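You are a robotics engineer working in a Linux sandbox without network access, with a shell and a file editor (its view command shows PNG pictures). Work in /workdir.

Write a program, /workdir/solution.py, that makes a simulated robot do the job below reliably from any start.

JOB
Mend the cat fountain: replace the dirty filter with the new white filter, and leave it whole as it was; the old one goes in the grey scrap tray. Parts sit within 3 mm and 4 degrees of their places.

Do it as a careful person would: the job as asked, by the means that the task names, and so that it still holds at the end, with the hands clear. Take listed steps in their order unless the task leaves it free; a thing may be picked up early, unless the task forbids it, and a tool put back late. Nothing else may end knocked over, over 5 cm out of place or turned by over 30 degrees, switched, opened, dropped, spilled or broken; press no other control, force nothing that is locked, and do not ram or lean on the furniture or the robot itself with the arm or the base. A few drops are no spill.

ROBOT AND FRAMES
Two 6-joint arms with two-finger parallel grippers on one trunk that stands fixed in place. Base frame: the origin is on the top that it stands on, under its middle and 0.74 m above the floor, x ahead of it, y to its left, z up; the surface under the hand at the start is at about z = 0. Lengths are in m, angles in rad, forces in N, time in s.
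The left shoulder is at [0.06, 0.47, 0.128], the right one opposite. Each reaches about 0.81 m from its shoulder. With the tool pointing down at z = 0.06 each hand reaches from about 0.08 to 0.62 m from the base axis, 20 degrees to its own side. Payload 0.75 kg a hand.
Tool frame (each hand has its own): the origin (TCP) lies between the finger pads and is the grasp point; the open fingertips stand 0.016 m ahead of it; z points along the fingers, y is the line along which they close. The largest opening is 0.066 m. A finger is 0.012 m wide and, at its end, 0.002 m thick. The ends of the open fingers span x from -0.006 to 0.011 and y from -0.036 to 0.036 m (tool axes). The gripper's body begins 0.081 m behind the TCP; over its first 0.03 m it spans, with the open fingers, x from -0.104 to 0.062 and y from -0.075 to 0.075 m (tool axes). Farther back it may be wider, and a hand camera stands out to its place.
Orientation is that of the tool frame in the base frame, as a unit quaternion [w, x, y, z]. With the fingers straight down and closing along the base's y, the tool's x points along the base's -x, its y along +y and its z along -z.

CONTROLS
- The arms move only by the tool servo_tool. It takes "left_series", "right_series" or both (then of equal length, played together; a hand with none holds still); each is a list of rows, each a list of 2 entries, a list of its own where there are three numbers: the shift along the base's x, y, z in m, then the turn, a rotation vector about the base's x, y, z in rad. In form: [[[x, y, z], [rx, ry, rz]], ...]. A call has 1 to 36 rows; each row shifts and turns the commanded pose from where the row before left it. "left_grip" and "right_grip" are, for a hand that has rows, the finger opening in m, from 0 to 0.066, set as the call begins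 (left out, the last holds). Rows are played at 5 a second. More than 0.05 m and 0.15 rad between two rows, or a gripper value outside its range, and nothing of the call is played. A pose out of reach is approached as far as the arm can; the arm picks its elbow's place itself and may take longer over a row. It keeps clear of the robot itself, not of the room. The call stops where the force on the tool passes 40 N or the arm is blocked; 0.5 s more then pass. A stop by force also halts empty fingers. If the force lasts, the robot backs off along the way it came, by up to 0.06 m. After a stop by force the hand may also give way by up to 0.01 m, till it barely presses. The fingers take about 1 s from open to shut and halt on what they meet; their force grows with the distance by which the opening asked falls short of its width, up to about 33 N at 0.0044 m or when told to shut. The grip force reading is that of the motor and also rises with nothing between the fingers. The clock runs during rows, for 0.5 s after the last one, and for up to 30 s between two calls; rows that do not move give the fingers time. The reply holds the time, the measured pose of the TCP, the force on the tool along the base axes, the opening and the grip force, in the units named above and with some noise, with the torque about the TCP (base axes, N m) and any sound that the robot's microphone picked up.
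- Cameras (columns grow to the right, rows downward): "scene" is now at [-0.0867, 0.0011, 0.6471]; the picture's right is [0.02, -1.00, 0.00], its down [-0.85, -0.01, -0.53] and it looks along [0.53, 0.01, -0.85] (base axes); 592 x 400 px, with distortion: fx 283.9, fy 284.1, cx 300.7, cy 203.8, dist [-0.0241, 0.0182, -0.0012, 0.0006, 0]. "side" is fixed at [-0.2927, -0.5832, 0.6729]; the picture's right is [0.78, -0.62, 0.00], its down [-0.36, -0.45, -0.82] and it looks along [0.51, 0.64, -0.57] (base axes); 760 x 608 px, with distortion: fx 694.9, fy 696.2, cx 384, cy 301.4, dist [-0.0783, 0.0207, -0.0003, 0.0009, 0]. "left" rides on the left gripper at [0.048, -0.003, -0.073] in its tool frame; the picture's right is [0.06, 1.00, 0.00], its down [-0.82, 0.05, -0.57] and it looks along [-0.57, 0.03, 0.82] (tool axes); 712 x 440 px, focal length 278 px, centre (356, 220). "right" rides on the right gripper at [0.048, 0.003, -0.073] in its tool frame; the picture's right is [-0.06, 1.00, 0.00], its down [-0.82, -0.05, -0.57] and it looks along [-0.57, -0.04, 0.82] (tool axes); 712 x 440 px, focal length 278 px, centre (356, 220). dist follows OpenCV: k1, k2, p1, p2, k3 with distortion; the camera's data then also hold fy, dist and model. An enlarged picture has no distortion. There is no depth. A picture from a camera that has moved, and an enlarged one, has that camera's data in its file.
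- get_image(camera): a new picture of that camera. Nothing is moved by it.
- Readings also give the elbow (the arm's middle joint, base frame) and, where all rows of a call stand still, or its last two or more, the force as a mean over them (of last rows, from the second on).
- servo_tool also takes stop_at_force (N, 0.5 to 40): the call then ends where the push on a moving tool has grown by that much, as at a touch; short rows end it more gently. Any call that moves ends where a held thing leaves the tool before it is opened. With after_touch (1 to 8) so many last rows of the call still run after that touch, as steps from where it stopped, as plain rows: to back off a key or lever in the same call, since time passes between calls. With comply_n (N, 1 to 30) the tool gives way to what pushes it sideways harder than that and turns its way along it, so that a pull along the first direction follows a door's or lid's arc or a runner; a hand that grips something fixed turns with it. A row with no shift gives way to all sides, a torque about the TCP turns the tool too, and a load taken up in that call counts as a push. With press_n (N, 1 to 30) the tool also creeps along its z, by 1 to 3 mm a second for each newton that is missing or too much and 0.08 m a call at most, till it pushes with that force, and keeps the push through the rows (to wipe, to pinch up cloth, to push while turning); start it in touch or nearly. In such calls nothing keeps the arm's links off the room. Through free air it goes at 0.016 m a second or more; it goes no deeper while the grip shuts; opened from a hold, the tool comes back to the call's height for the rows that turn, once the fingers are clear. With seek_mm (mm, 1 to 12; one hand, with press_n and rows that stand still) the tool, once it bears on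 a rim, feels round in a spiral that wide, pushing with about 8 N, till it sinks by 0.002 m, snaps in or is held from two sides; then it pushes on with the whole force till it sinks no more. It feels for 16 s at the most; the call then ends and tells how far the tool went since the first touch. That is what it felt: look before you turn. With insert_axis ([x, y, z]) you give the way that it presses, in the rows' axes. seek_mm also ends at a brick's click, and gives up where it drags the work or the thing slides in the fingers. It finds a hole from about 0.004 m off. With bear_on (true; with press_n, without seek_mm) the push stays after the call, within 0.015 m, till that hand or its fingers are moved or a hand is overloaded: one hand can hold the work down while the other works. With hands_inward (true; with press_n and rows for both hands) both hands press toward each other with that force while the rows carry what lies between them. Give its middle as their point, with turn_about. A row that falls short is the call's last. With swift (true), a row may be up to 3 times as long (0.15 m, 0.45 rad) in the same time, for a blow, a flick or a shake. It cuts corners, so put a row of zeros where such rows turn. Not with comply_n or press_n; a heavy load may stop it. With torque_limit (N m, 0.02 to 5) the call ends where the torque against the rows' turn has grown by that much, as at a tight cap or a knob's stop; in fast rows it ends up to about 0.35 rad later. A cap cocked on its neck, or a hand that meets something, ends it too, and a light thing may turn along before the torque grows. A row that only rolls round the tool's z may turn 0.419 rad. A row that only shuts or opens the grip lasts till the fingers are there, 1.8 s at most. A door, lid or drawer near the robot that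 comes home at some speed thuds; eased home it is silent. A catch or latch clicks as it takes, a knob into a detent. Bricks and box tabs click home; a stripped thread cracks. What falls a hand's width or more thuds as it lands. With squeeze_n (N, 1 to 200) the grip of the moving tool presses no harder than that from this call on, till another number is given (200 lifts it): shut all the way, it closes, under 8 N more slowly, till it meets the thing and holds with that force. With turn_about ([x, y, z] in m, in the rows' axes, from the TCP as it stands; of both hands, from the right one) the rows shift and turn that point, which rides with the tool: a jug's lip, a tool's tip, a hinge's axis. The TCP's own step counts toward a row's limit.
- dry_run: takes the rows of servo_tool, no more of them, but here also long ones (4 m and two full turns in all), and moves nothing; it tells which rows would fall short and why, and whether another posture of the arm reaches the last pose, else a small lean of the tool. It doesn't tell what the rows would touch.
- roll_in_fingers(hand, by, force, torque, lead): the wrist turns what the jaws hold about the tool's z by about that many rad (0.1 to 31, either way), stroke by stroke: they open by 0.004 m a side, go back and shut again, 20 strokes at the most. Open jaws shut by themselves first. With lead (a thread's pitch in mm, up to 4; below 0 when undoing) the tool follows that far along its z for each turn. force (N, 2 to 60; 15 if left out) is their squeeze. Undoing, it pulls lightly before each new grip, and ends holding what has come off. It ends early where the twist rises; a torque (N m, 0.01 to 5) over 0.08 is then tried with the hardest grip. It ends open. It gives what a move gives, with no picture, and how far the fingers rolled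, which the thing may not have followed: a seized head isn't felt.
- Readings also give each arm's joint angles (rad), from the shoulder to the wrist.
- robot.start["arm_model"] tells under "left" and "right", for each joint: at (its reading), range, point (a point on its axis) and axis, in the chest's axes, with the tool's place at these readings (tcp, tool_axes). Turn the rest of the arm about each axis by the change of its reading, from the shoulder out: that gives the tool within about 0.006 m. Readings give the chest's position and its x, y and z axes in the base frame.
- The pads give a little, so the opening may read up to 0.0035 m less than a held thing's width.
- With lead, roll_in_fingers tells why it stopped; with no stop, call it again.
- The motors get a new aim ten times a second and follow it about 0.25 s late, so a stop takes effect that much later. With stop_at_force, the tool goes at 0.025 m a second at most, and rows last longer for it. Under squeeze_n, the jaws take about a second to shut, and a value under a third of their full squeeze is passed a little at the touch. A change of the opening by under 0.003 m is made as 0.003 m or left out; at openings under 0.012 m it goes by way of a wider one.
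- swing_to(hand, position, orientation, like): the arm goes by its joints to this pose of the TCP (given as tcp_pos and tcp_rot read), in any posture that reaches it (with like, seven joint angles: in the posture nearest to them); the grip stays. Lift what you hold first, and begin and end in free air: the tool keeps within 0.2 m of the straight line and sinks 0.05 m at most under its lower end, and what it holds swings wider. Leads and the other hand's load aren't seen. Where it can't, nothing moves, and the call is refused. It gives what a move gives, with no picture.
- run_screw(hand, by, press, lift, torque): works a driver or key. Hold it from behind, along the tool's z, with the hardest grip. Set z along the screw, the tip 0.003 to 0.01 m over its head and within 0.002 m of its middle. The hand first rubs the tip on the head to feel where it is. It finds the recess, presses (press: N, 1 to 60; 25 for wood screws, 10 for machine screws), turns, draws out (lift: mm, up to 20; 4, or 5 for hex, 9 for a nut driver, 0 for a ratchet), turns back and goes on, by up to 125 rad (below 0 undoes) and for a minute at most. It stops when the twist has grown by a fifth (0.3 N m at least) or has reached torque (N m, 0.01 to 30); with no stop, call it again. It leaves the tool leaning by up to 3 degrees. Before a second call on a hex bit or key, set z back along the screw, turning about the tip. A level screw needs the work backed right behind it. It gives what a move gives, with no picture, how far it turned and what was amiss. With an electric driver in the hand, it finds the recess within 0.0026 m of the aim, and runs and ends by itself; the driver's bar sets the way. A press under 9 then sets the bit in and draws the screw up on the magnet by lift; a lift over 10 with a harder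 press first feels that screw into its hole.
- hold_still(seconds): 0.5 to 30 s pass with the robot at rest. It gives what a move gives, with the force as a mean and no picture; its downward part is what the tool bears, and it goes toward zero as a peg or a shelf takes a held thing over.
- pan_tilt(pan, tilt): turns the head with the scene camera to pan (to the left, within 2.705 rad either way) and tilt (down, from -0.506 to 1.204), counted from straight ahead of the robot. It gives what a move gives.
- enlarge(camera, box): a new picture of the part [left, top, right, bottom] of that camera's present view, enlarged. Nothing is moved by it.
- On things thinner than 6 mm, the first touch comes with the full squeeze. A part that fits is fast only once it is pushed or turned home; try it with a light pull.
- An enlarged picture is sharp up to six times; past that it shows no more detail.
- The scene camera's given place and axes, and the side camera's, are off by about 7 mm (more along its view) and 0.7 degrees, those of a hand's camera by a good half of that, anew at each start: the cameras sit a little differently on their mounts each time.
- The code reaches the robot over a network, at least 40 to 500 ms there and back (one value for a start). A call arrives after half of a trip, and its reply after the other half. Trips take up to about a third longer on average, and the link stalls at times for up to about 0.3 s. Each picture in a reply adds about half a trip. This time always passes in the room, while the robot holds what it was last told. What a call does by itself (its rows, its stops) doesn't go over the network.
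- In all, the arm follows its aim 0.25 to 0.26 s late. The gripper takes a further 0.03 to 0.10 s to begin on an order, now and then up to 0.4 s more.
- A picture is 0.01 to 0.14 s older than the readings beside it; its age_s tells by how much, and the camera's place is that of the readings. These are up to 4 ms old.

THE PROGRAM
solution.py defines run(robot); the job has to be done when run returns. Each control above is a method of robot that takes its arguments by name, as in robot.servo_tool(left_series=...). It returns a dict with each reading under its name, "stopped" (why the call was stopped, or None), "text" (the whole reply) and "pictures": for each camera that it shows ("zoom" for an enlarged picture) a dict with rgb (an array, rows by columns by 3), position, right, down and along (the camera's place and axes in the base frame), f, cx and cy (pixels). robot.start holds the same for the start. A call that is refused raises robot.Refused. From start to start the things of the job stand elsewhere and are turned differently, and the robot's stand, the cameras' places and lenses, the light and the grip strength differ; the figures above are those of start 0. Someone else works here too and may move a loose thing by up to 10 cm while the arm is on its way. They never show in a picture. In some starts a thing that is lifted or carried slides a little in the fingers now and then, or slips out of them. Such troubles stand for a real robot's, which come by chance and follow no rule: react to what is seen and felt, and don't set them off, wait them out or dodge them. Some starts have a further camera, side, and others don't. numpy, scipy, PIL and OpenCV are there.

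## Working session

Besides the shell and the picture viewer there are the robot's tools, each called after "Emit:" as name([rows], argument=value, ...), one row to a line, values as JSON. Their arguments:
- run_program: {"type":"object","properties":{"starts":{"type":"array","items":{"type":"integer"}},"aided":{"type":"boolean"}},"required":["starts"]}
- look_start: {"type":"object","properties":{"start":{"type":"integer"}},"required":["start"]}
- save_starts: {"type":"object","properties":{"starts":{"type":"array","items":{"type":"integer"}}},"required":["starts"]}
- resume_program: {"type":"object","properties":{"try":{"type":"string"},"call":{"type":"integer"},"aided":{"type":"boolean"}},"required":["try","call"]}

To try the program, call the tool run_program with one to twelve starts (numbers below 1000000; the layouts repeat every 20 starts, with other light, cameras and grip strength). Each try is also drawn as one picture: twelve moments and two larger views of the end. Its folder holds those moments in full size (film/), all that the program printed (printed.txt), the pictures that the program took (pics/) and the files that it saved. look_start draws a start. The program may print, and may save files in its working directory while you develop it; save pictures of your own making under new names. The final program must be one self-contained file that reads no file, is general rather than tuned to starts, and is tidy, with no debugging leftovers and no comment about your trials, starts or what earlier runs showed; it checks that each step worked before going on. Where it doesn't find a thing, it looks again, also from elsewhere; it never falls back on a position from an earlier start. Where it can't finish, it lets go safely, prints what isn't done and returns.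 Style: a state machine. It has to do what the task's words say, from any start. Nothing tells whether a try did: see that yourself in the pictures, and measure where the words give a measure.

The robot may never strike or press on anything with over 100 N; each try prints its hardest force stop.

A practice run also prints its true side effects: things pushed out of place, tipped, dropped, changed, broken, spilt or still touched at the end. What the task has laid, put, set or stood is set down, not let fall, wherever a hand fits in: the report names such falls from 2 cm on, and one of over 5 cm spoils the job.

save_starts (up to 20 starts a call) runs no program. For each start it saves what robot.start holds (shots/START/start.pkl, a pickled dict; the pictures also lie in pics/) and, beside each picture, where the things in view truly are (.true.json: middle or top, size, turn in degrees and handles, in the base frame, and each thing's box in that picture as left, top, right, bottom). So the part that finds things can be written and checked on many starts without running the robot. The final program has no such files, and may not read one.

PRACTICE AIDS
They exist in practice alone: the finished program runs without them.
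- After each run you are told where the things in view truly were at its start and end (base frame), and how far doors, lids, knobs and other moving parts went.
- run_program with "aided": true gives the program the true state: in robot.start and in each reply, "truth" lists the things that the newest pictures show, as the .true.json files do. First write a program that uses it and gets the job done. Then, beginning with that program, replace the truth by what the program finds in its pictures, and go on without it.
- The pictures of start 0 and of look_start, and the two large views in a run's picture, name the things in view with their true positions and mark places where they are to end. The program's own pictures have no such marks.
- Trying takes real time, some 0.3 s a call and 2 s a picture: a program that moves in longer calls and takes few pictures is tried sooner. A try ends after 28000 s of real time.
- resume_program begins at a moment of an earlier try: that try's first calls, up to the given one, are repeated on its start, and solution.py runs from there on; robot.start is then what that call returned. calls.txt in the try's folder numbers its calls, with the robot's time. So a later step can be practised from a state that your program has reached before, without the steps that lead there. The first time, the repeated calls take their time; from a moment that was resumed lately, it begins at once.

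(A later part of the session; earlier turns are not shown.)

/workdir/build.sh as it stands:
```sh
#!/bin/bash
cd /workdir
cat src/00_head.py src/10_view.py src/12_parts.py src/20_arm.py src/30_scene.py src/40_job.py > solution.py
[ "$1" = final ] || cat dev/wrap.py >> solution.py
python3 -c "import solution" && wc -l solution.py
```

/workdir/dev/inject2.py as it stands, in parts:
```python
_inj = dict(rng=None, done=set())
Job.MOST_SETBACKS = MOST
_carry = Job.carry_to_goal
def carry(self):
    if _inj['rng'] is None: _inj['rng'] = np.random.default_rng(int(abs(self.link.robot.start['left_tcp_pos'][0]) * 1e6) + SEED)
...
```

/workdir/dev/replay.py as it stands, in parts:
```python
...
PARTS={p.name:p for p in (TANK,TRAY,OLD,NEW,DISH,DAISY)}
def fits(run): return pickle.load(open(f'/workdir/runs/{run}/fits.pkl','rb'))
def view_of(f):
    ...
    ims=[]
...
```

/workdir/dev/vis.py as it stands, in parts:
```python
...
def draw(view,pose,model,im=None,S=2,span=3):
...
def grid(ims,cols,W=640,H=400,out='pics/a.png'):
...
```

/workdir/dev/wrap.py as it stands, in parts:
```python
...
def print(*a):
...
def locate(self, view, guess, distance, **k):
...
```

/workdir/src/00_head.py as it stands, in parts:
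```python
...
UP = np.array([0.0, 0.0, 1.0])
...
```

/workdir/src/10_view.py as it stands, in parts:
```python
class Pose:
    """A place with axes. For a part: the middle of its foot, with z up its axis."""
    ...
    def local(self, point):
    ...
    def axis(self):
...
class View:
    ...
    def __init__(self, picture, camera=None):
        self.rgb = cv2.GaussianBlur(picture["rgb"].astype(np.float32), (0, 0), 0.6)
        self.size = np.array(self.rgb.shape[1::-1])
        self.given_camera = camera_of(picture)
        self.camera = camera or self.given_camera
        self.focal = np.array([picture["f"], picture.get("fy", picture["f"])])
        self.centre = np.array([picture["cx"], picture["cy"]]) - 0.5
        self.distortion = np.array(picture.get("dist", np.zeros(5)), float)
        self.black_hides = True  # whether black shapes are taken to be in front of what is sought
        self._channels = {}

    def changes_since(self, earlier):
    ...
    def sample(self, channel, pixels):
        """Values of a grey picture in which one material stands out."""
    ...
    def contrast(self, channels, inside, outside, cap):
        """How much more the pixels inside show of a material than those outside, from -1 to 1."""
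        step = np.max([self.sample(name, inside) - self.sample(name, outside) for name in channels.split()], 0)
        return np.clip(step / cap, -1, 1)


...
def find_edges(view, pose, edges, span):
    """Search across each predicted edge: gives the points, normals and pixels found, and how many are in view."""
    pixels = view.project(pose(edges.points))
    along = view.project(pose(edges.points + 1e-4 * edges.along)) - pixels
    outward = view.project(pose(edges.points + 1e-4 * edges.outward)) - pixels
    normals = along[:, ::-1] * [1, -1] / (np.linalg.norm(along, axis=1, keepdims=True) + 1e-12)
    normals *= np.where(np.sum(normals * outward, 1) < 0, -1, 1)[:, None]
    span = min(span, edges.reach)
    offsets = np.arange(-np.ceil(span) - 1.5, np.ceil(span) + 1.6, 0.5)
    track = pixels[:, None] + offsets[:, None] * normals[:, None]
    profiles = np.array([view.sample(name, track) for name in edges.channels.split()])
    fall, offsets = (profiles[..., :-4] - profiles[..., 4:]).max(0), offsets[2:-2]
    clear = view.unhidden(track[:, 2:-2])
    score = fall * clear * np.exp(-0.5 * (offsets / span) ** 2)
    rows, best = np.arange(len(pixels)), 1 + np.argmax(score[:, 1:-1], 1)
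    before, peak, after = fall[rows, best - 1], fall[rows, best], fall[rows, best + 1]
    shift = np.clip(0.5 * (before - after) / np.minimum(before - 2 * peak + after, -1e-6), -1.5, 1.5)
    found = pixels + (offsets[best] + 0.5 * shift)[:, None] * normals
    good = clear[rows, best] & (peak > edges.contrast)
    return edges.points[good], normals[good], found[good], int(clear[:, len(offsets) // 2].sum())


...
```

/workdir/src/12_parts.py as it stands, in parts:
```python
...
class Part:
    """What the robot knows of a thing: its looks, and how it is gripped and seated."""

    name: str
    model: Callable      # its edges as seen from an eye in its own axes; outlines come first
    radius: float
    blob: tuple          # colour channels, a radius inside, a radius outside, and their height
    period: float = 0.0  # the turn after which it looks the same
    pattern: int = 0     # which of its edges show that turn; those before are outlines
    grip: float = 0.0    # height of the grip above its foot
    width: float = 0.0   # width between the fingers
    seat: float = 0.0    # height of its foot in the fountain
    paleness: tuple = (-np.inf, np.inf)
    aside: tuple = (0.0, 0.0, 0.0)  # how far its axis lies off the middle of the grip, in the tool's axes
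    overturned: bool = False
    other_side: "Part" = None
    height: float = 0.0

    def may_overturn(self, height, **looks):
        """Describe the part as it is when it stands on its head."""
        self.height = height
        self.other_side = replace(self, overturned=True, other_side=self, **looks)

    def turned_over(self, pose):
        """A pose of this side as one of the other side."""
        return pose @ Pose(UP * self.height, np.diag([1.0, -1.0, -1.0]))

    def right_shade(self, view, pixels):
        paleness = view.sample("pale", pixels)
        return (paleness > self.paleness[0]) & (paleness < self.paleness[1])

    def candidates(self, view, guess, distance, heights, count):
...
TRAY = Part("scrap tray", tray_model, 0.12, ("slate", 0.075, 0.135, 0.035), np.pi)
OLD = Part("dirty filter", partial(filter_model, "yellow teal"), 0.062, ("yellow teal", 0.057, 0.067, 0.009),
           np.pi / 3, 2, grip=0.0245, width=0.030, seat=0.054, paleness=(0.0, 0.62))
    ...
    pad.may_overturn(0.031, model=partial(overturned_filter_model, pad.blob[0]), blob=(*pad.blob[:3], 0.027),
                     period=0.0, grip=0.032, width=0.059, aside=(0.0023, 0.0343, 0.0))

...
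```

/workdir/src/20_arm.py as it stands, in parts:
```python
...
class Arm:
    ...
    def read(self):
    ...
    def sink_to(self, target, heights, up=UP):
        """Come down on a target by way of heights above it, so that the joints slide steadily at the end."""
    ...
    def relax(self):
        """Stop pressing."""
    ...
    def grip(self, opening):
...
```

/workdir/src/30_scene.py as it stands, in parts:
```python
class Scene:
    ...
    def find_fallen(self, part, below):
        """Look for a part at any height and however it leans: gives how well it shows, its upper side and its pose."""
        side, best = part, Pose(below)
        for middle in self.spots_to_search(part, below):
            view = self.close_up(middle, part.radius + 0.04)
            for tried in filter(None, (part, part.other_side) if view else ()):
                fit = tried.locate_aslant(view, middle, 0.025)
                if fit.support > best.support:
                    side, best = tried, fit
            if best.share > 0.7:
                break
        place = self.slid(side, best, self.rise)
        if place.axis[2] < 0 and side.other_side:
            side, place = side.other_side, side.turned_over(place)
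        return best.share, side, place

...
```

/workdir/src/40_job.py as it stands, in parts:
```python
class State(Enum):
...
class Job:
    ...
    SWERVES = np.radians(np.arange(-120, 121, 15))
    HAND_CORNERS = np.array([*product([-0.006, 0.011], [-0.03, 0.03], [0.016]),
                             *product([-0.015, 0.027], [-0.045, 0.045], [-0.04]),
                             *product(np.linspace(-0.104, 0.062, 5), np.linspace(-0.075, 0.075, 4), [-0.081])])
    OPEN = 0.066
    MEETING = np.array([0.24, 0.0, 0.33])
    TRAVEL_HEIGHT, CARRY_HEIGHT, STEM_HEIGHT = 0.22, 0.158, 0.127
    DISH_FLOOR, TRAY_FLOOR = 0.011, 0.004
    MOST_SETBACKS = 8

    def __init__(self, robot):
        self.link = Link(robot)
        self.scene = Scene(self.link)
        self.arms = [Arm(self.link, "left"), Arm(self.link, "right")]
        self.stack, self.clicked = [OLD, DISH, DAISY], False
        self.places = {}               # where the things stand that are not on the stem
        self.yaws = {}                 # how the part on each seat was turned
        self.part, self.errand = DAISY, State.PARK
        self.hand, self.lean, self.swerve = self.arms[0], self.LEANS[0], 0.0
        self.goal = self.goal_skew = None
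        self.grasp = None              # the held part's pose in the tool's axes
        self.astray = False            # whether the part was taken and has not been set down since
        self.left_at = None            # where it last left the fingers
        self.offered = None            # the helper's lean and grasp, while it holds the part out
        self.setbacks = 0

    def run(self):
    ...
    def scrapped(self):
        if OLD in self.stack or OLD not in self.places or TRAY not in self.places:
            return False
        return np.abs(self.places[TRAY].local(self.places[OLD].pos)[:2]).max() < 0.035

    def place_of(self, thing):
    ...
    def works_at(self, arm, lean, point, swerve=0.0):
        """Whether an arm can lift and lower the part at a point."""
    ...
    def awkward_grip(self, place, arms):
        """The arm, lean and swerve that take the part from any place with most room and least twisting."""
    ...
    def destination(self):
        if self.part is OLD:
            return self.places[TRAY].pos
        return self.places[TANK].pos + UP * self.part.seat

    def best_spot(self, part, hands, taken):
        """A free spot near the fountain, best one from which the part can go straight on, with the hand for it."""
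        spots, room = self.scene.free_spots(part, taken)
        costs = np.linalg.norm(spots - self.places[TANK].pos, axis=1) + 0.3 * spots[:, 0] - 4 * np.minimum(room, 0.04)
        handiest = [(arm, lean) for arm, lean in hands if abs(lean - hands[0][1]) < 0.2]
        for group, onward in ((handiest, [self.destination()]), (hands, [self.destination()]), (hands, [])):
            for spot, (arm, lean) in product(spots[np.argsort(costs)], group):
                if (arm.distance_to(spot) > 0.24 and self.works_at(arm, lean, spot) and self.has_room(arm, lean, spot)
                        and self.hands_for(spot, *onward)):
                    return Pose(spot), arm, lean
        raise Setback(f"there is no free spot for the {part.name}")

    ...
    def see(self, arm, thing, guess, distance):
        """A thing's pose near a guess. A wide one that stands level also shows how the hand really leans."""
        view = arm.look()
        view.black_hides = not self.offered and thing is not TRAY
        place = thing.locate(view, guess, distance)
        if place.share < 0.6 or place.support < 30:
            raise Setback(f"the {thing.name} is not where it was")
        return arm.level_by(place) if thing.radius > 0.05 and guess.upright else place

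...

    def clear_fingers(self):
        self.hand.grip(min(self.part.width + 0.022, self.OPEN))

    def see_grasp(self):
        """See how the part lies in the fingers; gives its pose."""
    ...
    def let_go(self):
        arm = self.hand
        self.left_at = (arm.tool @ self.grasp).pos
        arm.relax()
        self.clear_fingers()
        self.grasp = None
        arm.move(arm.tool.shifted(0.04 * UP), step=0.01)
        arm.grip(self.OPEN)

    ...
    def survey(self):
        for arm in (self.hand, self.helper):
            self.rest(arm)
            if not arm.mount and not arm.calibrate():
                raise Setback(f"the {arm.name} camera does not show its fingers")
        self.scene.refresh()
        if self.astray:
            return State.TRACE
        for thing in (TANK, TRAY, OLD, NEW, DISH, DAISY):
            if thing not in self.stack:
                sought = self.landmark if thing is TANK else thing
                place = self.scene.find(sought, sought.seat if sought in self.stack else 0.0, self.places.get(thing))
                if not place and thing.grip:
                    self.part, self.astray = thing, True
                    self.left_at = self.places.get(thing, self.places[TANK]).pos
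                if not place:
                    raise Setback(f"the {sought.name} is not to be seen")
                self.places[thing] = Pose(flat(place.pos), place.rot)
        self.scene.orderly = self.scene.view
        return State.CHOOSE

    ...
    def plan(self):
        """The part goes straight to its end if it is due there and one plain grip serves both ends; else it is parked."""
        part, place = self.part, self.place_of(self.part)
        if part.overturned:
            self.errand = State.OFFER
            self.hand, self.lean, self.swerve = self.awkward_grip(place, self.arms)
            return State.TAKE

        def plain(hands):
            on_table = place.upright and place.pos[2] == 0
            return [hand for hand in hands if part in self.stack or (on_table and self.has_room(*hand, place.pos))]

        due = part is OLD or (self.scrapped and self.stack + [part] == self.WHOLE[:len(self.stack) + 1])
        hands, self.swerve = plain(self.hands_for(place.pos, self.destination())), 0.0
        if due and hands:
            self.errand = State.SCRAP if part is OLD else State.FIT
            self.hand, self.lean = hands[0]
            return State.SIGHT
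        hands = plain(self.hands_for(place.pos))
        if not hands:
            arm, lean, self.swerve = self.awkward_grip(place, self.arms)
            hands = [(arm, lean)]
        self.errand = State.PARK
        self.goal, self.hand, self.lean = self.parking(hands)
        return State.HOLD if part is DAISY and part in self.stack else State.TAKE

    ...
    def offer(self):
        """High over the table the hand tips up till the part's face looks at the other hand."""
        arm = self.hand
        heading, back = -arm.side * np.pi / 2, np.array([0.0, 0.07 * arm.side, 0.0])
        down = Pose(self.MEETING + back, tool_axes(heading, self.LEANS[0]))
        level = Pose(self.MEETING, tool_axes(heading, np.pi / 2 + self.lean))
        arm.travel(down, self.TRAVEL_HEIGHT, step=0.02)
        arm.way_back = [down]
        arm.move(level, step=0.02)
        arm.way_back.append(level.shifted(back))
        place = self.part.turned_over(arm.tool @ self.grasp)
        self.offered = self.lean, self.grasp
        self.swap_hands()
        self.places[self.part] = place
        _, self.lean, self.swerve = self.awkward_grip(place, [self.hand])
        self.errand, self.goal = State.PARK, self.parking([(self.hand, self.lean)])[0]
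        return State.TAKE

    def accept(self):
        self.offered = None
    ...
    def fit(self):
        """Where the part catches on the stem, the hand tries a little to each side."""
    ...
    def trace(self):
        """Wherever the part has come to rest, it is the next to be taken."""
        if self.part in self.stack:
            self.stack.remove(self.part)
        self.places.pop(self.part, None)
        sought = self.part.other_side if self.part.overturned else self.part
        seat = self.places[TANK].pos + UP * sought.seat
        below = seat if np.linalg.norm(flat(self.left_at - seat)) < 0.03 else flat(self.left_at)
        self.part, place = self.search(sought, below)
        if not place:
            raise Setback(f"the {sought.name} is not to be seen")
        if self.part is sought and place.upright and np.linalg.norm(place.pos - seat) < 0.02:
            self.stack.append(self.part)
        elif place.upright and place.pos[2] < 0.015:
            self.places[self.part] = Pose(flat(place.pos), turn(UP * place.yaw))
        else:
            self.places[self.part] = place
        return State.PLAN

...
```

View /workdir/pics/a.png

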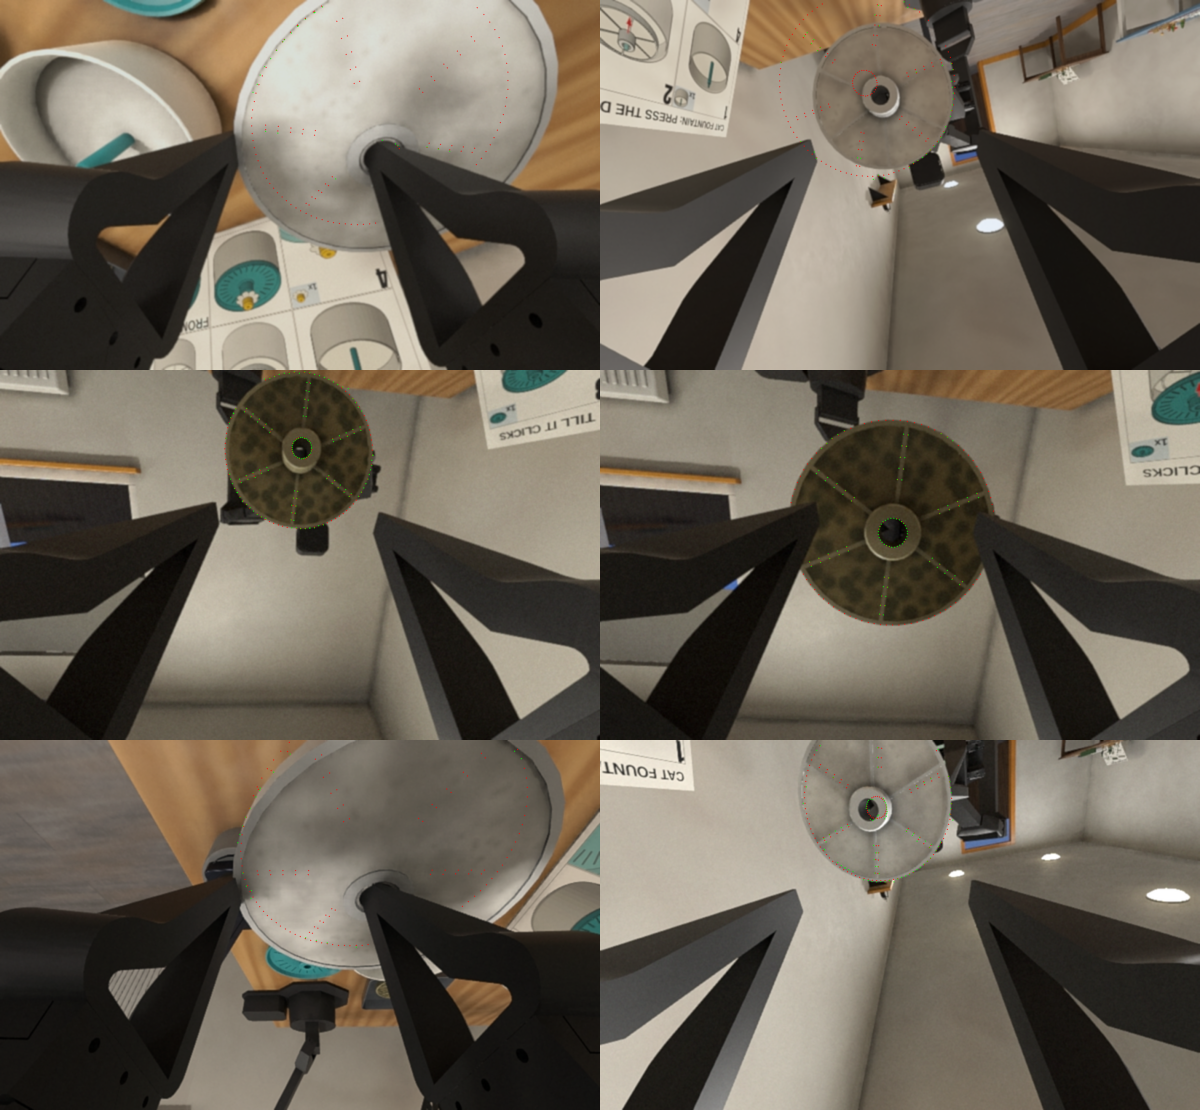

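```bash
cd /workdir && python3 - <<'E'
def sub(p,pairs):
    s=open(p).read()
    for a,b in pairs:
        assert s.count(a)==1,(p,a,s.count(a)); s=s.replace(a,b)
    open(p,'w').write(s)
sub('src/10_view.py',[('''        self.black_hides = True  # whether black shapes are taken to be in front of what is sought
''','''        self.black_hides = True   # whether black shapes are taken to be in front of what is sought
        self.more_channels = ""   # further channels in which any edge may show
'''),
('''        step = np.max([self.sample(name, inside) - self.sample(name, outside) for name in channels.split()], 0)
''','''        names = f"{channels} {self.more_channels}".split()
        step = np.max([self.sample(name, inside) - self.sample(name, outside) for name in names], 0)
'''),
('''for name in edges.channels.split()])''','''for name in f"{edges.channels} {view.more_channels}".split()])''')])
E
cat > dev/offered.py <<'E'
exec(open('/workdir/dev/replay.py').read())
np.set_printoptions(precision=0)
ims=[]
for run in ('029_start16','029_start13','029_start128','029_start30','024_start18','024_start5'):
    n=0
    for i,f in enumerate(fits(run)):
        g=Pose(*f['guess'])
        if f.get('aslant') or f['distance'] not in (0.07,0.015) or abs(g.axis[2])>0.3 or n>=6: continue
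        n+=1; v=view_of(f); v.black_hides=False; part=PARTS[f['part']]; o=f"{run} {i} {f['distance']} was {f['share']:.2f}"
        for more,hs in (('light dark',0.015),('light dark',0.03),('dark',0.03)):
            v.more_channels=more; p=part.locate(v,g,f['distance'],height_spread=hs); o+=f" | {p.share:.2f} {p.support} {(p.pos-g.pos)*1e3}"
            if hs==0.03 and more!='dark' and n<=2: ims.append(draw(v,p,part.model))
        print(o)
grid(ims,3,474,293)
E
python3 dev/offered.py | head -40
```

```text
029_start16 72 0.07 was 0.23 | 0.79 187 [ -3.   8. -14.] | 0.79 187 [ -3.   8. -14.] | 0.78 185 [ -3.   8. -14.]
029_start16 81 0.07 was 0.29 | 0.83 161 [ -1.   1. -14.] | 0.83 161 [ -1.   1. -14.] | 0.82 158 [ -1.   1. -14.]
029_start16 90 0.07 was 0.30 | 0.80 157 [ -1.   1. -13.] | 0.81 158 [ -1.   0. -13.] | 0.81 158 [ -1.   1. -13.]
029_start16 99 0.07 was 0.54 | 0.84 160 [ -1.   1. -14.] | 0.84 160 [ -1.   1. -14.] | 0.84 160 [ -1.   1. -14.]
029_start16 108 0.07 was 0.21 | 0.84 166 [ -1.   1. -12.] | 0.84 166 [ -1.   1. -12.] | 0.83 164 [ -1.   1. -12.]
029_start16 117 0.07 was 0.50 | 0.81 190 [ -1.   2. -12.] | 0.81 191 [ -1.   2. -12.] | 0.81 190 [ -1.   2. -12.]
029_start13 40 0.07 was 0.79 | 0.97 227 [ -2.  -2. -13.] | 0.97 227 [ -2.  -2. -13.] | 0.97 225 [ -2.  -2. -13.]
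029_start13 41 0.015 was 0.45 | 0.89 209 [-1. -2.  1.] | 0.89 209 [-1. -2.  1.] | 0.88 207 [-1. -2.  1.]
029_start13 50 0.07 was 0.77 | 0.96 226 [ -3.  -2. -14.] | 0.96 226 [ -3.  -2. -14.] | 0.97 229 [ -3.  -2. -14.]
029_start13 51 0.015 was 0.48 | 0.87 206 [-1. -2.  1.] | 0.87 206 [-1. -2.  1.] | 0.87 206 [-1. -2.  1.]
029_start13 60 0.07 was 0.74 | 0.97 184 [ -5.  -4. -13.] | 0.97 184 [ -5.  -4. -13.] | 0.99 187 [ -6.  -4. -13.]
029_start13 61 0.015 was 0.47 | 0.90 212 [-1. -1.  1.] | 0.91 214 [-1. -1.  1.] | 0.90 213 [-1. -1.  1.]
029_start128 73 0.07 was 0.39 | 0.89 172 [  5.  13. -11.] | 0.89 173 [  5.  13. -11.] | 0.89 173 [  5.  13. -11.]
029_start128 82 0.07 was 0.29 | 0.89 178 [  0.  10. -11.] | 0.89 178 [  0.  10. -11.] | 0.89 178 [  0.  10. -11.]
029_start30 40 0.07 was 0.79 | 0.94 202 [7. 7. 2.] | 0.95 203 [7. 7. 2.] | 0.93 200 [7. 7. 2.]
029_start30 41 0.015 was 0.62 | 0.87 195 [ 1.  1. -5.] | 0.89 199 [ 1.  1. -5.] | 0.88 197 [ 1.  1. -5.]
024_start18 19 0.07 was 0.93 | 0.79 66 [ -8.  -4. -16.] | 0.96 81 [ -8.  -4. -15.] | 0.50 42 [-39. -36.  14.]
024_start18 20 0.015 was 0.89 | 0.93 78 [-3.  1. -1.] | 0.93 78 [-3.  1. -1.] | 0.93 78 [-2.  1. -1.]
024_start5 19 0.07 was 0.89 | 0.92 77 [-15.   4.  -1.] | 0.92 77 [-15.   4.  -1.] | 0.93 78 [-15.   5.  -1.]
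024_start5 20 0.015 was 0.85 | 0.95 80 [ 9. -1. -1.] | 0.95 80 [ 9. -1. -1.] | 0.94 79 [ 9. -1. -1.]
024_start5 21 0.015 was 0.71 | 0.83 70 [1. 1. 1.] | 0.83 70 [1. 1. 1.] | 0.83 70 [1. 1. 1.]
```

```bash
cd /workdir && for s in 16 13 128; do awk '/ feel /{last=$0} /SURVEY/{if (last ~ /t1[678][0-9]/ && prev ~ /PARK/) {match(last,/(white|dirty) \([^|]*/); a=substr(last,RSTART,RLENGTH); match($0,/(white|dirty) \(.*/); print a, "->", substr($0,RSTART,RLENGTH)}} /^\[/{prev=$0}' runs/029_start$s/log.txt | head -8; done
```

```text
white (300.0 449.0 0.5) y126 t180  -> white (296.0 447.0 0.5) y124 t180
white (260.0 271.0 0.5) y85 t180  -> white (264.0 275.0 0.5) y86 t180
white (301.0 450.0 0.5) y124 t180  -> white (300.0 455.0 0.5) y125 t180
white (260.0 271.0 0.5) y84 t180  -> white (263.0 275.0 0.5) y85 t180
white (300.0 450.0 0.5) y125 t180  -> white (301.0 450.0 0.5) y125 t180
white (259.0 271.0 0.5) y83 t180  -> white (259.0 276.0 0.5) y81 t180
dirty (57.0 -190.0 0.5) y-147 t180  -> dirty (53.0 -192.0 0.5) y-148 t180
dirty (298.0 -80.0 0.5) y-179 t180  -> dirty (293.0 -82.0 0.5) y-180 t180
dirty (58.0 -189.0 0.5) y-149 t180  -> dirty (57.0 -191.0 0.5) y-149 t180
dirty (298.0 -81.0 0.5) y-175 t180  -> dirty (291.0 -85.0 0.5) y-177 t180
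dirty (56.0 -189.0 0.5) y-145 t180  -> dirty (54.0 -192.0 0.5) y-145 t180
dirty (298.0 -80.0 0.5) y-178 t180  -> dirty (293.0 -78.0 0.5) y-178 t180
white (254.0 215.0 0.5) y-160 t179  -> white (258.0 217.0 0.5) y-157 t180
white (155.0 136.0 0.5) y-179 t180  -> white (160.0 141.0 36.5) y-180 t179
```

```bash
cd /workdir && python3 - <<'E'
def sub(p,pairs):
    s=open(p).read()
    for a,b in pairs:
        assert s.count(a)==1,(p,a,s.count(a)); s=s.replace(a,b)
    open(p,'w').write(s)
s=open('src/12_parts.py').read()
a=s.index('    name: str\n'); b=s.index('    def may_overturn')
s=s[:a]+'''    name: str
    model: Callable                      # its edges as seen from an eye in its own axes; outlines come first
    radius: float
    blob: tuple                          # colour channels, a radius inside, a radius outside, and their height
    period: float = 0.0                  # the turn after which it looks the same
    pattern: int = 0                     # which of its edges show that turn; those before are outlines
    grip: float = 0.0                    # height of the grip above its foot
    width: float = 0.0                   # width between the fingers
    play: float = 0.022                  # how much wider the fingers open to come free of it
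    seat: float = 0.0                    # height of its foot in the fountain
    paleness: tuple = (-np.inf, np.inf)  # the range that tells the two filters apart
    aside: tuple = (0.0, 0.0, 0.0)       # how far its axis lies off the middle of the grip, in the tool's axes
    overturned: bool = False
    other_side: "Part" = None
    height: float = 0.0

    @property
    def right_way_up(self):
        return self.other_side if self.overturned else self

'''+s[b:]
s=s.replace("period=0.0, grip=0.032, width=0.059, aside","period=0.0, grip=0.032, width=0.059, play=0.003, aside")
open('src/12_parts.py','w').write(s)
sub('src/40_job.py',[
('''    MOST_SETBACKS = 8
''','''    MOST_SETBACKS, MOST_PICKS = 8, 18
'''),
('''        self.setbacks = 0
''','''        self.setbacks = self.picks = 0
'''),
('''        if OLD in self.stack or OLD not in self.places or TRAY not in self.places:
            return False
        return np.abs(self.places[TRAY].local(self.places[OLD].pos)[:2]).max() < 0.035
''','''        place = self.places.get(OLD) or self.places.get(OLD.other_side)
        return place is not None and np.abs(self.places[TRAY].local(place.pos)[:2]).max() < 0.035
'''),
('''        if self.part is OLD:
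            return self.places[TRAY].pos''','''        if self.part.right_way_up is OLD:
            return self.places[TRAY].pos'''),
('''        for group, onward in ((handiest, [self.destination()]), (hands, [self.destination()]), (hands, [])):
''','''        end = [self.destination()]
        for group, onward in ((handiest, end), (hands, end), (hands if self.astray else [], [])):
'''),
('''        place = thing.locate(view, guess, distance)
''','''        view.more_channels = "light dark" if self.offered else ""
        place = thing.locate(view, guess, distance, height_spread=0.015 if guess.upright else 0.03)
'''),
('''    def clear_fingers(self):
        self.hand.grip(min(self.part.width + 0.022, self.OPEN))

''',''),
('''        arm.relax()
        self.clear_fingers()
''','''        arm.relax()
        arm.grip(self.part.width + self.part.play)
'''),
('''        self.clear_fingers()
        arm.sink_to(target, np.arange''','''        arm.grip(min(part.width + 0.022, self.OPEN))
        arm.sink_to(target, np.arange'''),
('''            if thing not in self.stack:
                sought''','''            if thing not in self.stack and thing.other_side not in self.places:
                sought'''),
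('''        if part.overturned:
            self.errand = State.OFFER
            self.hand, self.lean, self.swerve = self.awkward_grip(place, self.arms)
            return State.TAKE
''','''        self.picks += 1
        if self.picks > self.MOST_PICKS:
            return State.GIVE_UP
        if part.overturned:
            self.hand, self.lean, self.swerve = self.awkward_grip(place, self.arms)
            as_it_is = part.other_side is OLD and self.works_at(self.hand, self.lean, self.destination())
            self.errand = State.SCRAP if as_it_is else State.OFFER
            return State.SIGHT if as_it_is else State.TAKE
'''),
('''        sought = self.part.other_side if self.part.overturned else self.part
''','''        sought = self.part.right_way_up
'''),
('''            self.places[self.part] = place
        return State.PLAN
''','''            self.places[self.part] = place
        if self.part is OLD.other_side and self.scrapped:
            self.astray = False
            return State.SURVEY
        return State.PLAN
'''),
('''        """Wherever the part has come to rest, it is the next to be taken."""''','''        """Wherever the part has come to rest, it is the next to be taken; only scrap may stay overturned."""'''),
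])
E
./build.sh && python3 dev/plan_test.py plan | cut -c1-190 | head -20
```

```text
1504 solution.py
The fountain is whole with the white filter in it, and the dirty one is in the scrap tray.
0 [0.24 0.07] daisy>P r15 [ 0.15 -0.1 ] | dish>P l15 [0.06 0.18] | dirty>S r15 | white>F l15 | dish>F l15 | daisy>F r15
The fountain is whole with the white filter in it, and the dirty one is in the scrap tray.
1 [0.26 0.02] daisy>P r15 [ 0.14 -0.14] | dish>P l15 [0.1  0.16] | dirty>S r15 | white>F l15 | dish>F l15 | daisy>F r15
The fountain is whole with the white filter in it, and the dirty one is in the scrap tray.
2 [0.29 0.01] daisy>P r15 [ 0.15 -0.14] | dish>P l15 [0.12 0.15] | dirty>S r15 | white>F l15 | dish>F l15 | daisy>F r15
The fountain is whole with the white filter in it, and the dirty one is in the scrap tray.
3 [0.19 0.11] daisy>P l15 [ 0.31 -0.03] | dish>P l15 [0.42 0.48] | dirty>S r22 | white>F l15 | dish>F l15 | daisy>F l15
The fountain is whole with the white filter in it, and the dirty one is in the scrap tray.
4 [ 0.23 -0.  ] daisy>P r15 [ 0.09 -0.16] | dish>P l15 [0.11 0.17] | dirty>S r15 | white>F l15 | dish>F l15 | daisy>F r15
The fountain is whole with the white filter in it, and the dirty one is in the scrap tray.
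5 [ 0.31 -0.  ] daisy>P l15 [0.16 0.13] | dish>P r15 [ 0.14 -0.13] | dirty>S r15 | white>F l15 | dish>F r15 | daisy>F l15
The fountain is whole with the white filter in it, and the dirty one is in the scrap tray.
6 [0.26 0.09] daisy>P r22 [ 0.17 -0.08] | dish>P l15 [0.07 0.19] | dirty>S r22 | white>F l15 | dish>F l15 | daisy>F r22
The fountain is whole with the white filter in it, and the dirty one is in the scrap tray.
7 [0.22 0.06] daisy>P l15 [0.3  0.26] | dish>P l15 [0.06 0.16] | dirty>S r15 | white>F l6 | dish>F l15 | daisy>F l15
The fountain is whole with the white filter in it, and the dirty one is in the scrap tray.
8 [ 0.22 -0.11] daisy>P r22 [0.3  0.07] | dish>P r15 [ 0.06 -0.22] | dirty>S r15 | white>F l22 | dish>F r15 | daisy>F r22
The fountain is whole with the white filter in it, and the dirty one is in the scrap tray.
9 [0.23 0.18] daisy>P l6 [0.19 0.  ] | dish>P l15 [0.35 0.5 ] | dirty>P l15 [0.31 0.02] | dirty>S r15 | white>F l15 | dish>F l15 | daisy>F l6
```

```bash
cd /workdir && ./build.sh && (echo "SEED=1; MOST=4; STOP='white filter'; RANGES={'dirty filter':(0.081,0.09),'white filter':(0.076,0.09)}"; cat dev/inject2.py; echo "Job.MOST_PICKS = 10") >> solution.py && python3 -c "import solution"
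```

```text
1504 solution.py
```

Emit:
run_program(starts=[16,13,30,128], aided=true)

```text
start 16: the program ran to its end; ended at 406 s after 216 calls; force stops 0; side effects: cf filter old was dropped, not set down; picture: runs/030_start16/film.png
truly, at the start (base frame, m): fountain tank middle [0.189, 0.073, 0.064], turned -104.0 degrees; white filter middle [0.272, 0.237, 0.016], turned -75.0 degrees; teal dish middle [0.189, 0.073, 0.098], turned -104.0 degrees; daisy spout middle [0.189, 0.073, 0.131], turned -104.0 degrees; scrap top [0.25, -0.286, 0.004], turned -90.0 degrees; leaflet middle [0.474, 0.004, 0.133], turned -104.0 degrees; grey scrap tray middle [0.25, -0.286, 0.018], turned -90.0 degrees
truly, at the end (base frame, m): fountain tank middle [0.188, 0.072, 0.064], turned -104.0 degrees; white filter middle [0.272, 0.237, 0.016], turned -75.0 degrees; teal dish middle [0.07, 0.23, 0.017], turned -119.0 degrees; daisy spout middle [0.153, -0.103, 0.014], turned -105.0 degrees; dirty filter middle [0.194, -0.058, 0.06], turned -168.0 degrees; scrap top [0.25, -0.286, 0.004], turned -90.0 degrees; grey scrap tray middle [0.25, -0.286, 0.018], turned -90.0 degrees
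INJECT dirty filter d 0.089
SCRAP: injected drop
PLAN: the dirty filter is out of reach
PLAN: the dirty filter is out of reach
PLAN: the dirty filter is out of reach
PLAN: the dirty filter is out of reach
Not done: scrap the dirty filter, fit the white filter, fit the dish, fit the daisy, press the daisy home

start 13: the program ran to its end; ended at 713 s after 293 calls; force stops 0; side effects: cf filter old was dropped, not set down; picture: runs/030_start13/film.png
truly, at the start (base frame, m): fountain tank middle [0.215, 0.086, 0.064], turned -99.0 degrees; white filter middle [0.304, 0.263, 0.016], turned -83.0 degrees; teal dish middle [0.215, 0.086, 0.098], turned -99.0 degrees; daisy spout middle [0.215, 0.086, 0.131], turned -99.0 degrees; scrap top [0.321, -0.286, 0.004], turned -90.0 degrees; leaflet middle [0.506, 0.043, 0.133], turned -99.0 degrees; grey scrap tray middle [0.321, -0.286, 0.018], turned -90.0 degrees
truly, at the end (base frame, m): fountain tank middle [0.215, 0.084, 0.064], turned -98.0 degrees; white filter middle [0.304, 0.263, 0.016], turned -83.0 degrees; teal dish middle [0.058, 0.219, 0.017], turned -119.0 degrees; daisy spout middle [0.167, -0.106, 0.014], turned -99.0 degrees; dirty filter middle [0.384, 0.017, 0.06], turned -155.0 degrees; scrap top [0.321, -0.286, 0.004], turned -90.0 degrees; grey scrap tray middle [0.321, -0.286, 0.018], turned -90.0 degrees
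INJECT dirty filter d 0.086
SCRAP: injected drop
TAKE: the dirty filter is not where it was
TAKE: the dirty filter is not where it was
TAKE: the dirty filter is not where it was
PLAN: the dirty filter is out of reach
Not done: scrap the dirty filter, fit the white filter, fit the dish, fit the daisy, press the daisy home

start 30: the program ran to its end; ended at 354 s after 200 calls; force stops 0; side effects: none; picture: runs/030_start30/film.png
truly, at the start (base frame, m): fountain tank middle [0.242, -0.02, 0.064], turned -76.0 degrees; white filter middle [0.311, 0.219, 0.016], turned -90.0 degrees; teal dish middle [0.242, -0.02, 0.098], turned -76.0 degrees; daisy spout middle [0.242, -0.02, 0.131], turned -76.0 degrees; scrap top [0.321, -0.286, 0.004], turned -90.0 degrees; leaflet middle [0.527, 0.049, 0.133], turned -76.0 degrees; grey scrap tray middle [0.321, -0.286, 0.018], turned -90.0 degrees
truly, at the end (base frame, m): fountain tank middle [0.242, -0.02, 0.064], turned -76.0 degrees; white filter middle [0.311, 0.219, 0.016], turned -90.0 degrees; teal dish middle [0.079, -0.175, 0.017], turned -58.0 degrees; daisy spout middle [0.116, 0.146, 0.014], turned -89.0 degrees; dirty filter middle [0.249, -0.13, 0.062], turned -47.0 degrees; scrap top [0.321, -0.286, 0.004], turned -90.0 degrees; grey scrap tray middle [0.321, -0.286, 0.018], turned -90.0 degrees
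INJECT dirty filter d 0.087
SCRAP: injected drop
PLAN: the dirty filter is out of reach
PLAN: the dirty filter is out of reach
PLAN: the dirty filter is out of reach
PLAN: the dirty filter is out of reach
Not done: scrap the dirty filter, fit the white filter, fit the dish, fit the daisy, press the daisy home

start 128: the program ran to its end; ended at 665 s after 387 calls; force stops 0; side effects: none; picture: runs/030_start128/film.png
truly, at the start (base frame, m): fountain tank middle [0.216, -0.113, 0.064], turned -85.0 degrees; white filter middle [0.142, 0.1, 0.016], turned -112.0 degrees; teal dish middle [0.216, -0.113, 0.098], turned -85.0 degrees; daisy spout middle [0.216, -0.113, 0.131], turned -85.0 degrees; scrap top [0.286, -0.392, 0.004], turned -90.0 degrees; grey scrap tray middle [0.286, -0.392, 0.018], turned -90.0 degrees; leaflet middle [0.508, -0.087, 0.133], turned -85.0 degrees
truly, at the end (base frame, m): fountain tank middle [0.216, -0.113, 0.064], turned -85.0 degrees; white filter middle [0.451, -0.467, 0.016], turned 122.0 degrees; teal dish middle [0.066, -0.236, 0.017], turned -64.0 degrees; daisy spout middle [0.289, 0.075, 0.014], turned -85.0 degrees; dirty filter middle [0.288, -0.393, 0.02], turned -137.0 degrees; scrap top [0.286, -0.392, 0.004], turned -90.0 degrees; grey scrap tray middle [0.286, -0.392, 0.018], turned -90.0 degrees
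INJECT dirty filter d 0.087
SCRAP: injected drop
INJECT white filter d 0.077
FIT: injected drop
stop
```

```bash
cd /workdir; for s in 16 13 30 128; do echo "== $s"; grep -E "SIGHTING|^\[.*(TAKE|OFFER|ACCEPT|PARK)|^[A-Z]+:" runs/030_start$s/log.txt | awk '/injected/{f=1} f' | cut -c1-140 | head -$([ $s = 13 ] && echo 14 || ([ $s = 128 ] && echo 13 || echo 3)); done
```

```text
== 16
SCRAP: injected drop
    #172 SIGHTING scene dirty filter sh 0.31 over False mid (143.9 -52.9 128.5) tilt 76 true (194.0 -58.0 60.0) t90
    #175 SIGHTING right dirty filter sh 0.71 over False mid (190.1 -50.0 58.2) tilt 90 true (194.0 -58.0 60.0) t90
== 13
SCRAP: injected drop
    #178 SIGHTING scene dirty filter sh 0.48 over False mid (381.2 8.8 57.4) tilt 70 true (375.0 12.0 62.0) t90
    #187 SIGHTING left dirty filter sh 0.36 over False mid (395.5 5.6 21.5) tilt 83 true (375.0 12.0 62.0) t90
    #197 SIGHTING right dirty filter sh 0.66 over True mid (489.4 -62.2 -9.1) tilt 63 true (375.0 12.0 62.0) t90
[427s #206] TAKE dirty filter right lean -7 swerve 0 open 0.0654 dirty (375.0 12.0 46.5) y-156 t90
TAKE: the dirty filter is not where it was
    #220 SIGHTING scene dirty filter sh 0.48 over False mid (383.1 9.0 55.5) tilt 70 true (375.0 12.0 62.0) t90
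    #229 SIGHTING left dirty filter sh 0.69 over True mid (501.1 -133.9 -6.9) tilt 60 true (375.0 12.0 62.0) t90
[526s #238] TAKE dirty filter right lean 14 swerve 120 open 0.0654 dirty (375.0 12.0 46.5) y-156 t90
TAKE: the dirty filter is not where it was
    #250 SIGHTING scene dirty filter sh 0.72 over True mid (563.9 -100.6 -74.5) tilt 22 true (384.0 17.0 60.0) t90
[584s #257] TAKE dirty filter right lean 14 swerve -60 open 0.0654 dirty (384.0 17.0 44.5) y-155 t90
TAKE: the dirty filter is not where it was
    #271 SIGHTING scene dirty filter sh 0.24 over False mid (426.0 -91.7 90.5) tilt 44 true (384.0 17.0 60.0) t90
== 30
SCRAP: injected drop
    #178 SIGHTING scene dirty filter sh 0.67 over False mid (235.5 -130.2 57.4) tilt 71 true (249.0 -130.0 62.0) t71
PLAN: the dirty filter is out of reach
== 128
SCRAP: injected drop
    #171 SIGHTING scene dirty filter sh 0.97 over False mid (215.2 -183.4 100.3) tilt 1 true (228.0 -191.0 103.0) t0
[276s #171] TAKE dirty filter right lean 15 swerve 0 open 0.066 dirty (228.0 -191.0 87.5) y-94 t0
[306s #188] PARK dirty filter right lean 15 swerve 0 open 0.0273 dirty (227.0 -191.0 157.5) y-94 t0
[367s #229] TAKE dirty filter right lean 15 swerve 0 open 0.066 dirty (454.0 -472.0 0.5) y-156 t0
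[457s #284] TAKE white filter left lean 22 swerve 0 open 0.066 white (142.0 100.0 0.5) y-112 t0
FIT: injected drop
    #313 SIGHTING scene white filter sh 0.94 over True mid (168.2 95.2 16.1) tilt 1 true (179.0 86.0 16.0) t180
[511s #313] TAKE white filter left lean 0 swerve 0 open 0.066 white (179.0 86.0 0.5) y174 t180
[556s #330] OFFER white filter left lean 0 swerve 0 open 0.0552 white (176.0 85.0 164.5) y174 t179
[566s #333] TAKE white filter right lean -25 swerve 15 open 0.066 white (281.0 -15.0 322.5) y-176 t86
[598s #350] ACCEPT white filter right lean -25 swerve 15 open 0.0279 white (281.0 -16.0 317.5) y-177 t87
[614s #355] PARK white filter right lean -25 swerve 15 open 0.0279 white (281.0 -15.0 317.5) y-177 t87
```

```bash
cd /workdir && python3 - <<'E'
exec(open('/workdir/dev/replay.py').read())
ims=[]
for s in (16,13,30):
    F=fits(f'030_start{s}'); A=[f for f in F if f.get('aslant')]
    f=max(A[:14],key=lambda f:f['support']); ims.append(cv2.imdecode(f['pic']['rgb'],1)[:,:,::-1])
    p=sorted(glob.glob(f'runs/030_start{s}/film/*'))[-1]; ims.append(cv2.imread(p))
grid(ims,2,480,320)
E
```

```text
(no output)
```

View /workdir/pics/a.png

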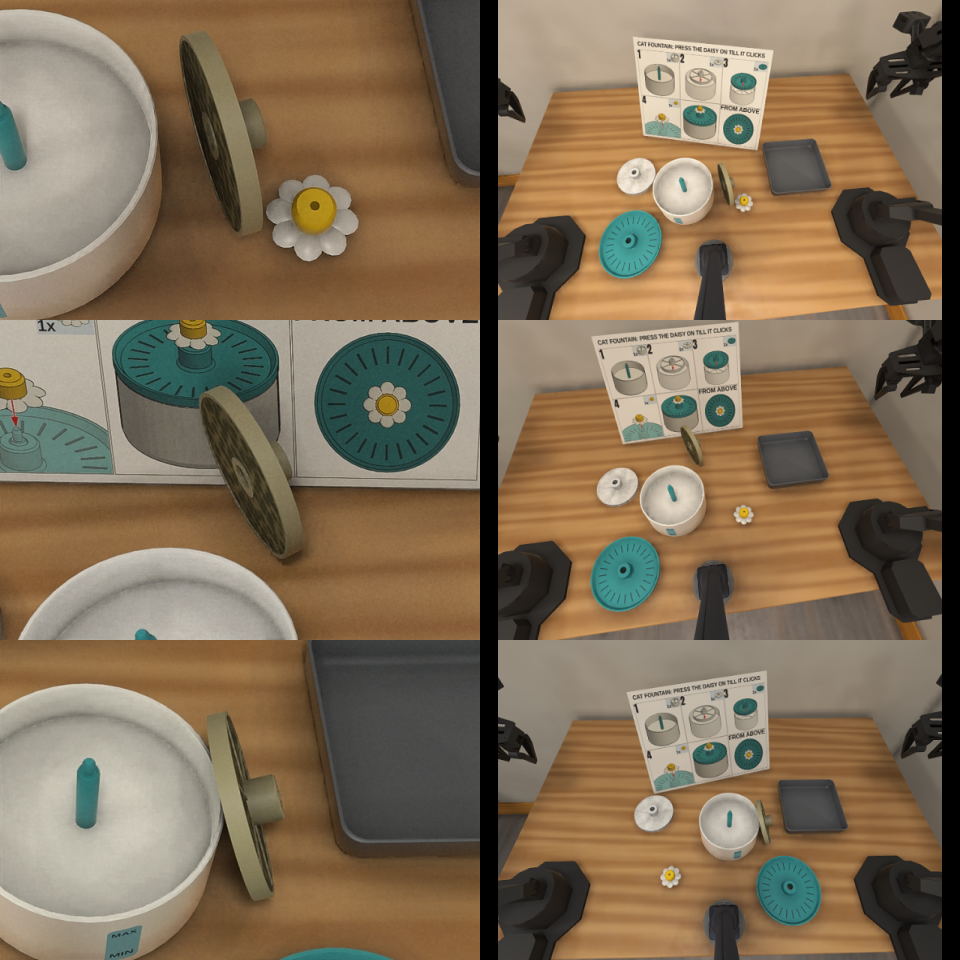

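```bash
cd /workdir && python3 - <<'E'
p='src/30_scene.py'; s=open(p).read()
a='''                if fit.support > best.support:
'''
b='''                lowest = fit(UP * tried.blob[3])[2] + self.rise - tried.radius * np.sin(fit.tilt)
                if fit.support > best.support and lowest > -0.025:
'''
assert a in s; open(p,'w').write(s.replace(a,b))
E
./build.sh; cp -r src dev/src_030
```

```text
1505 solution.py
```

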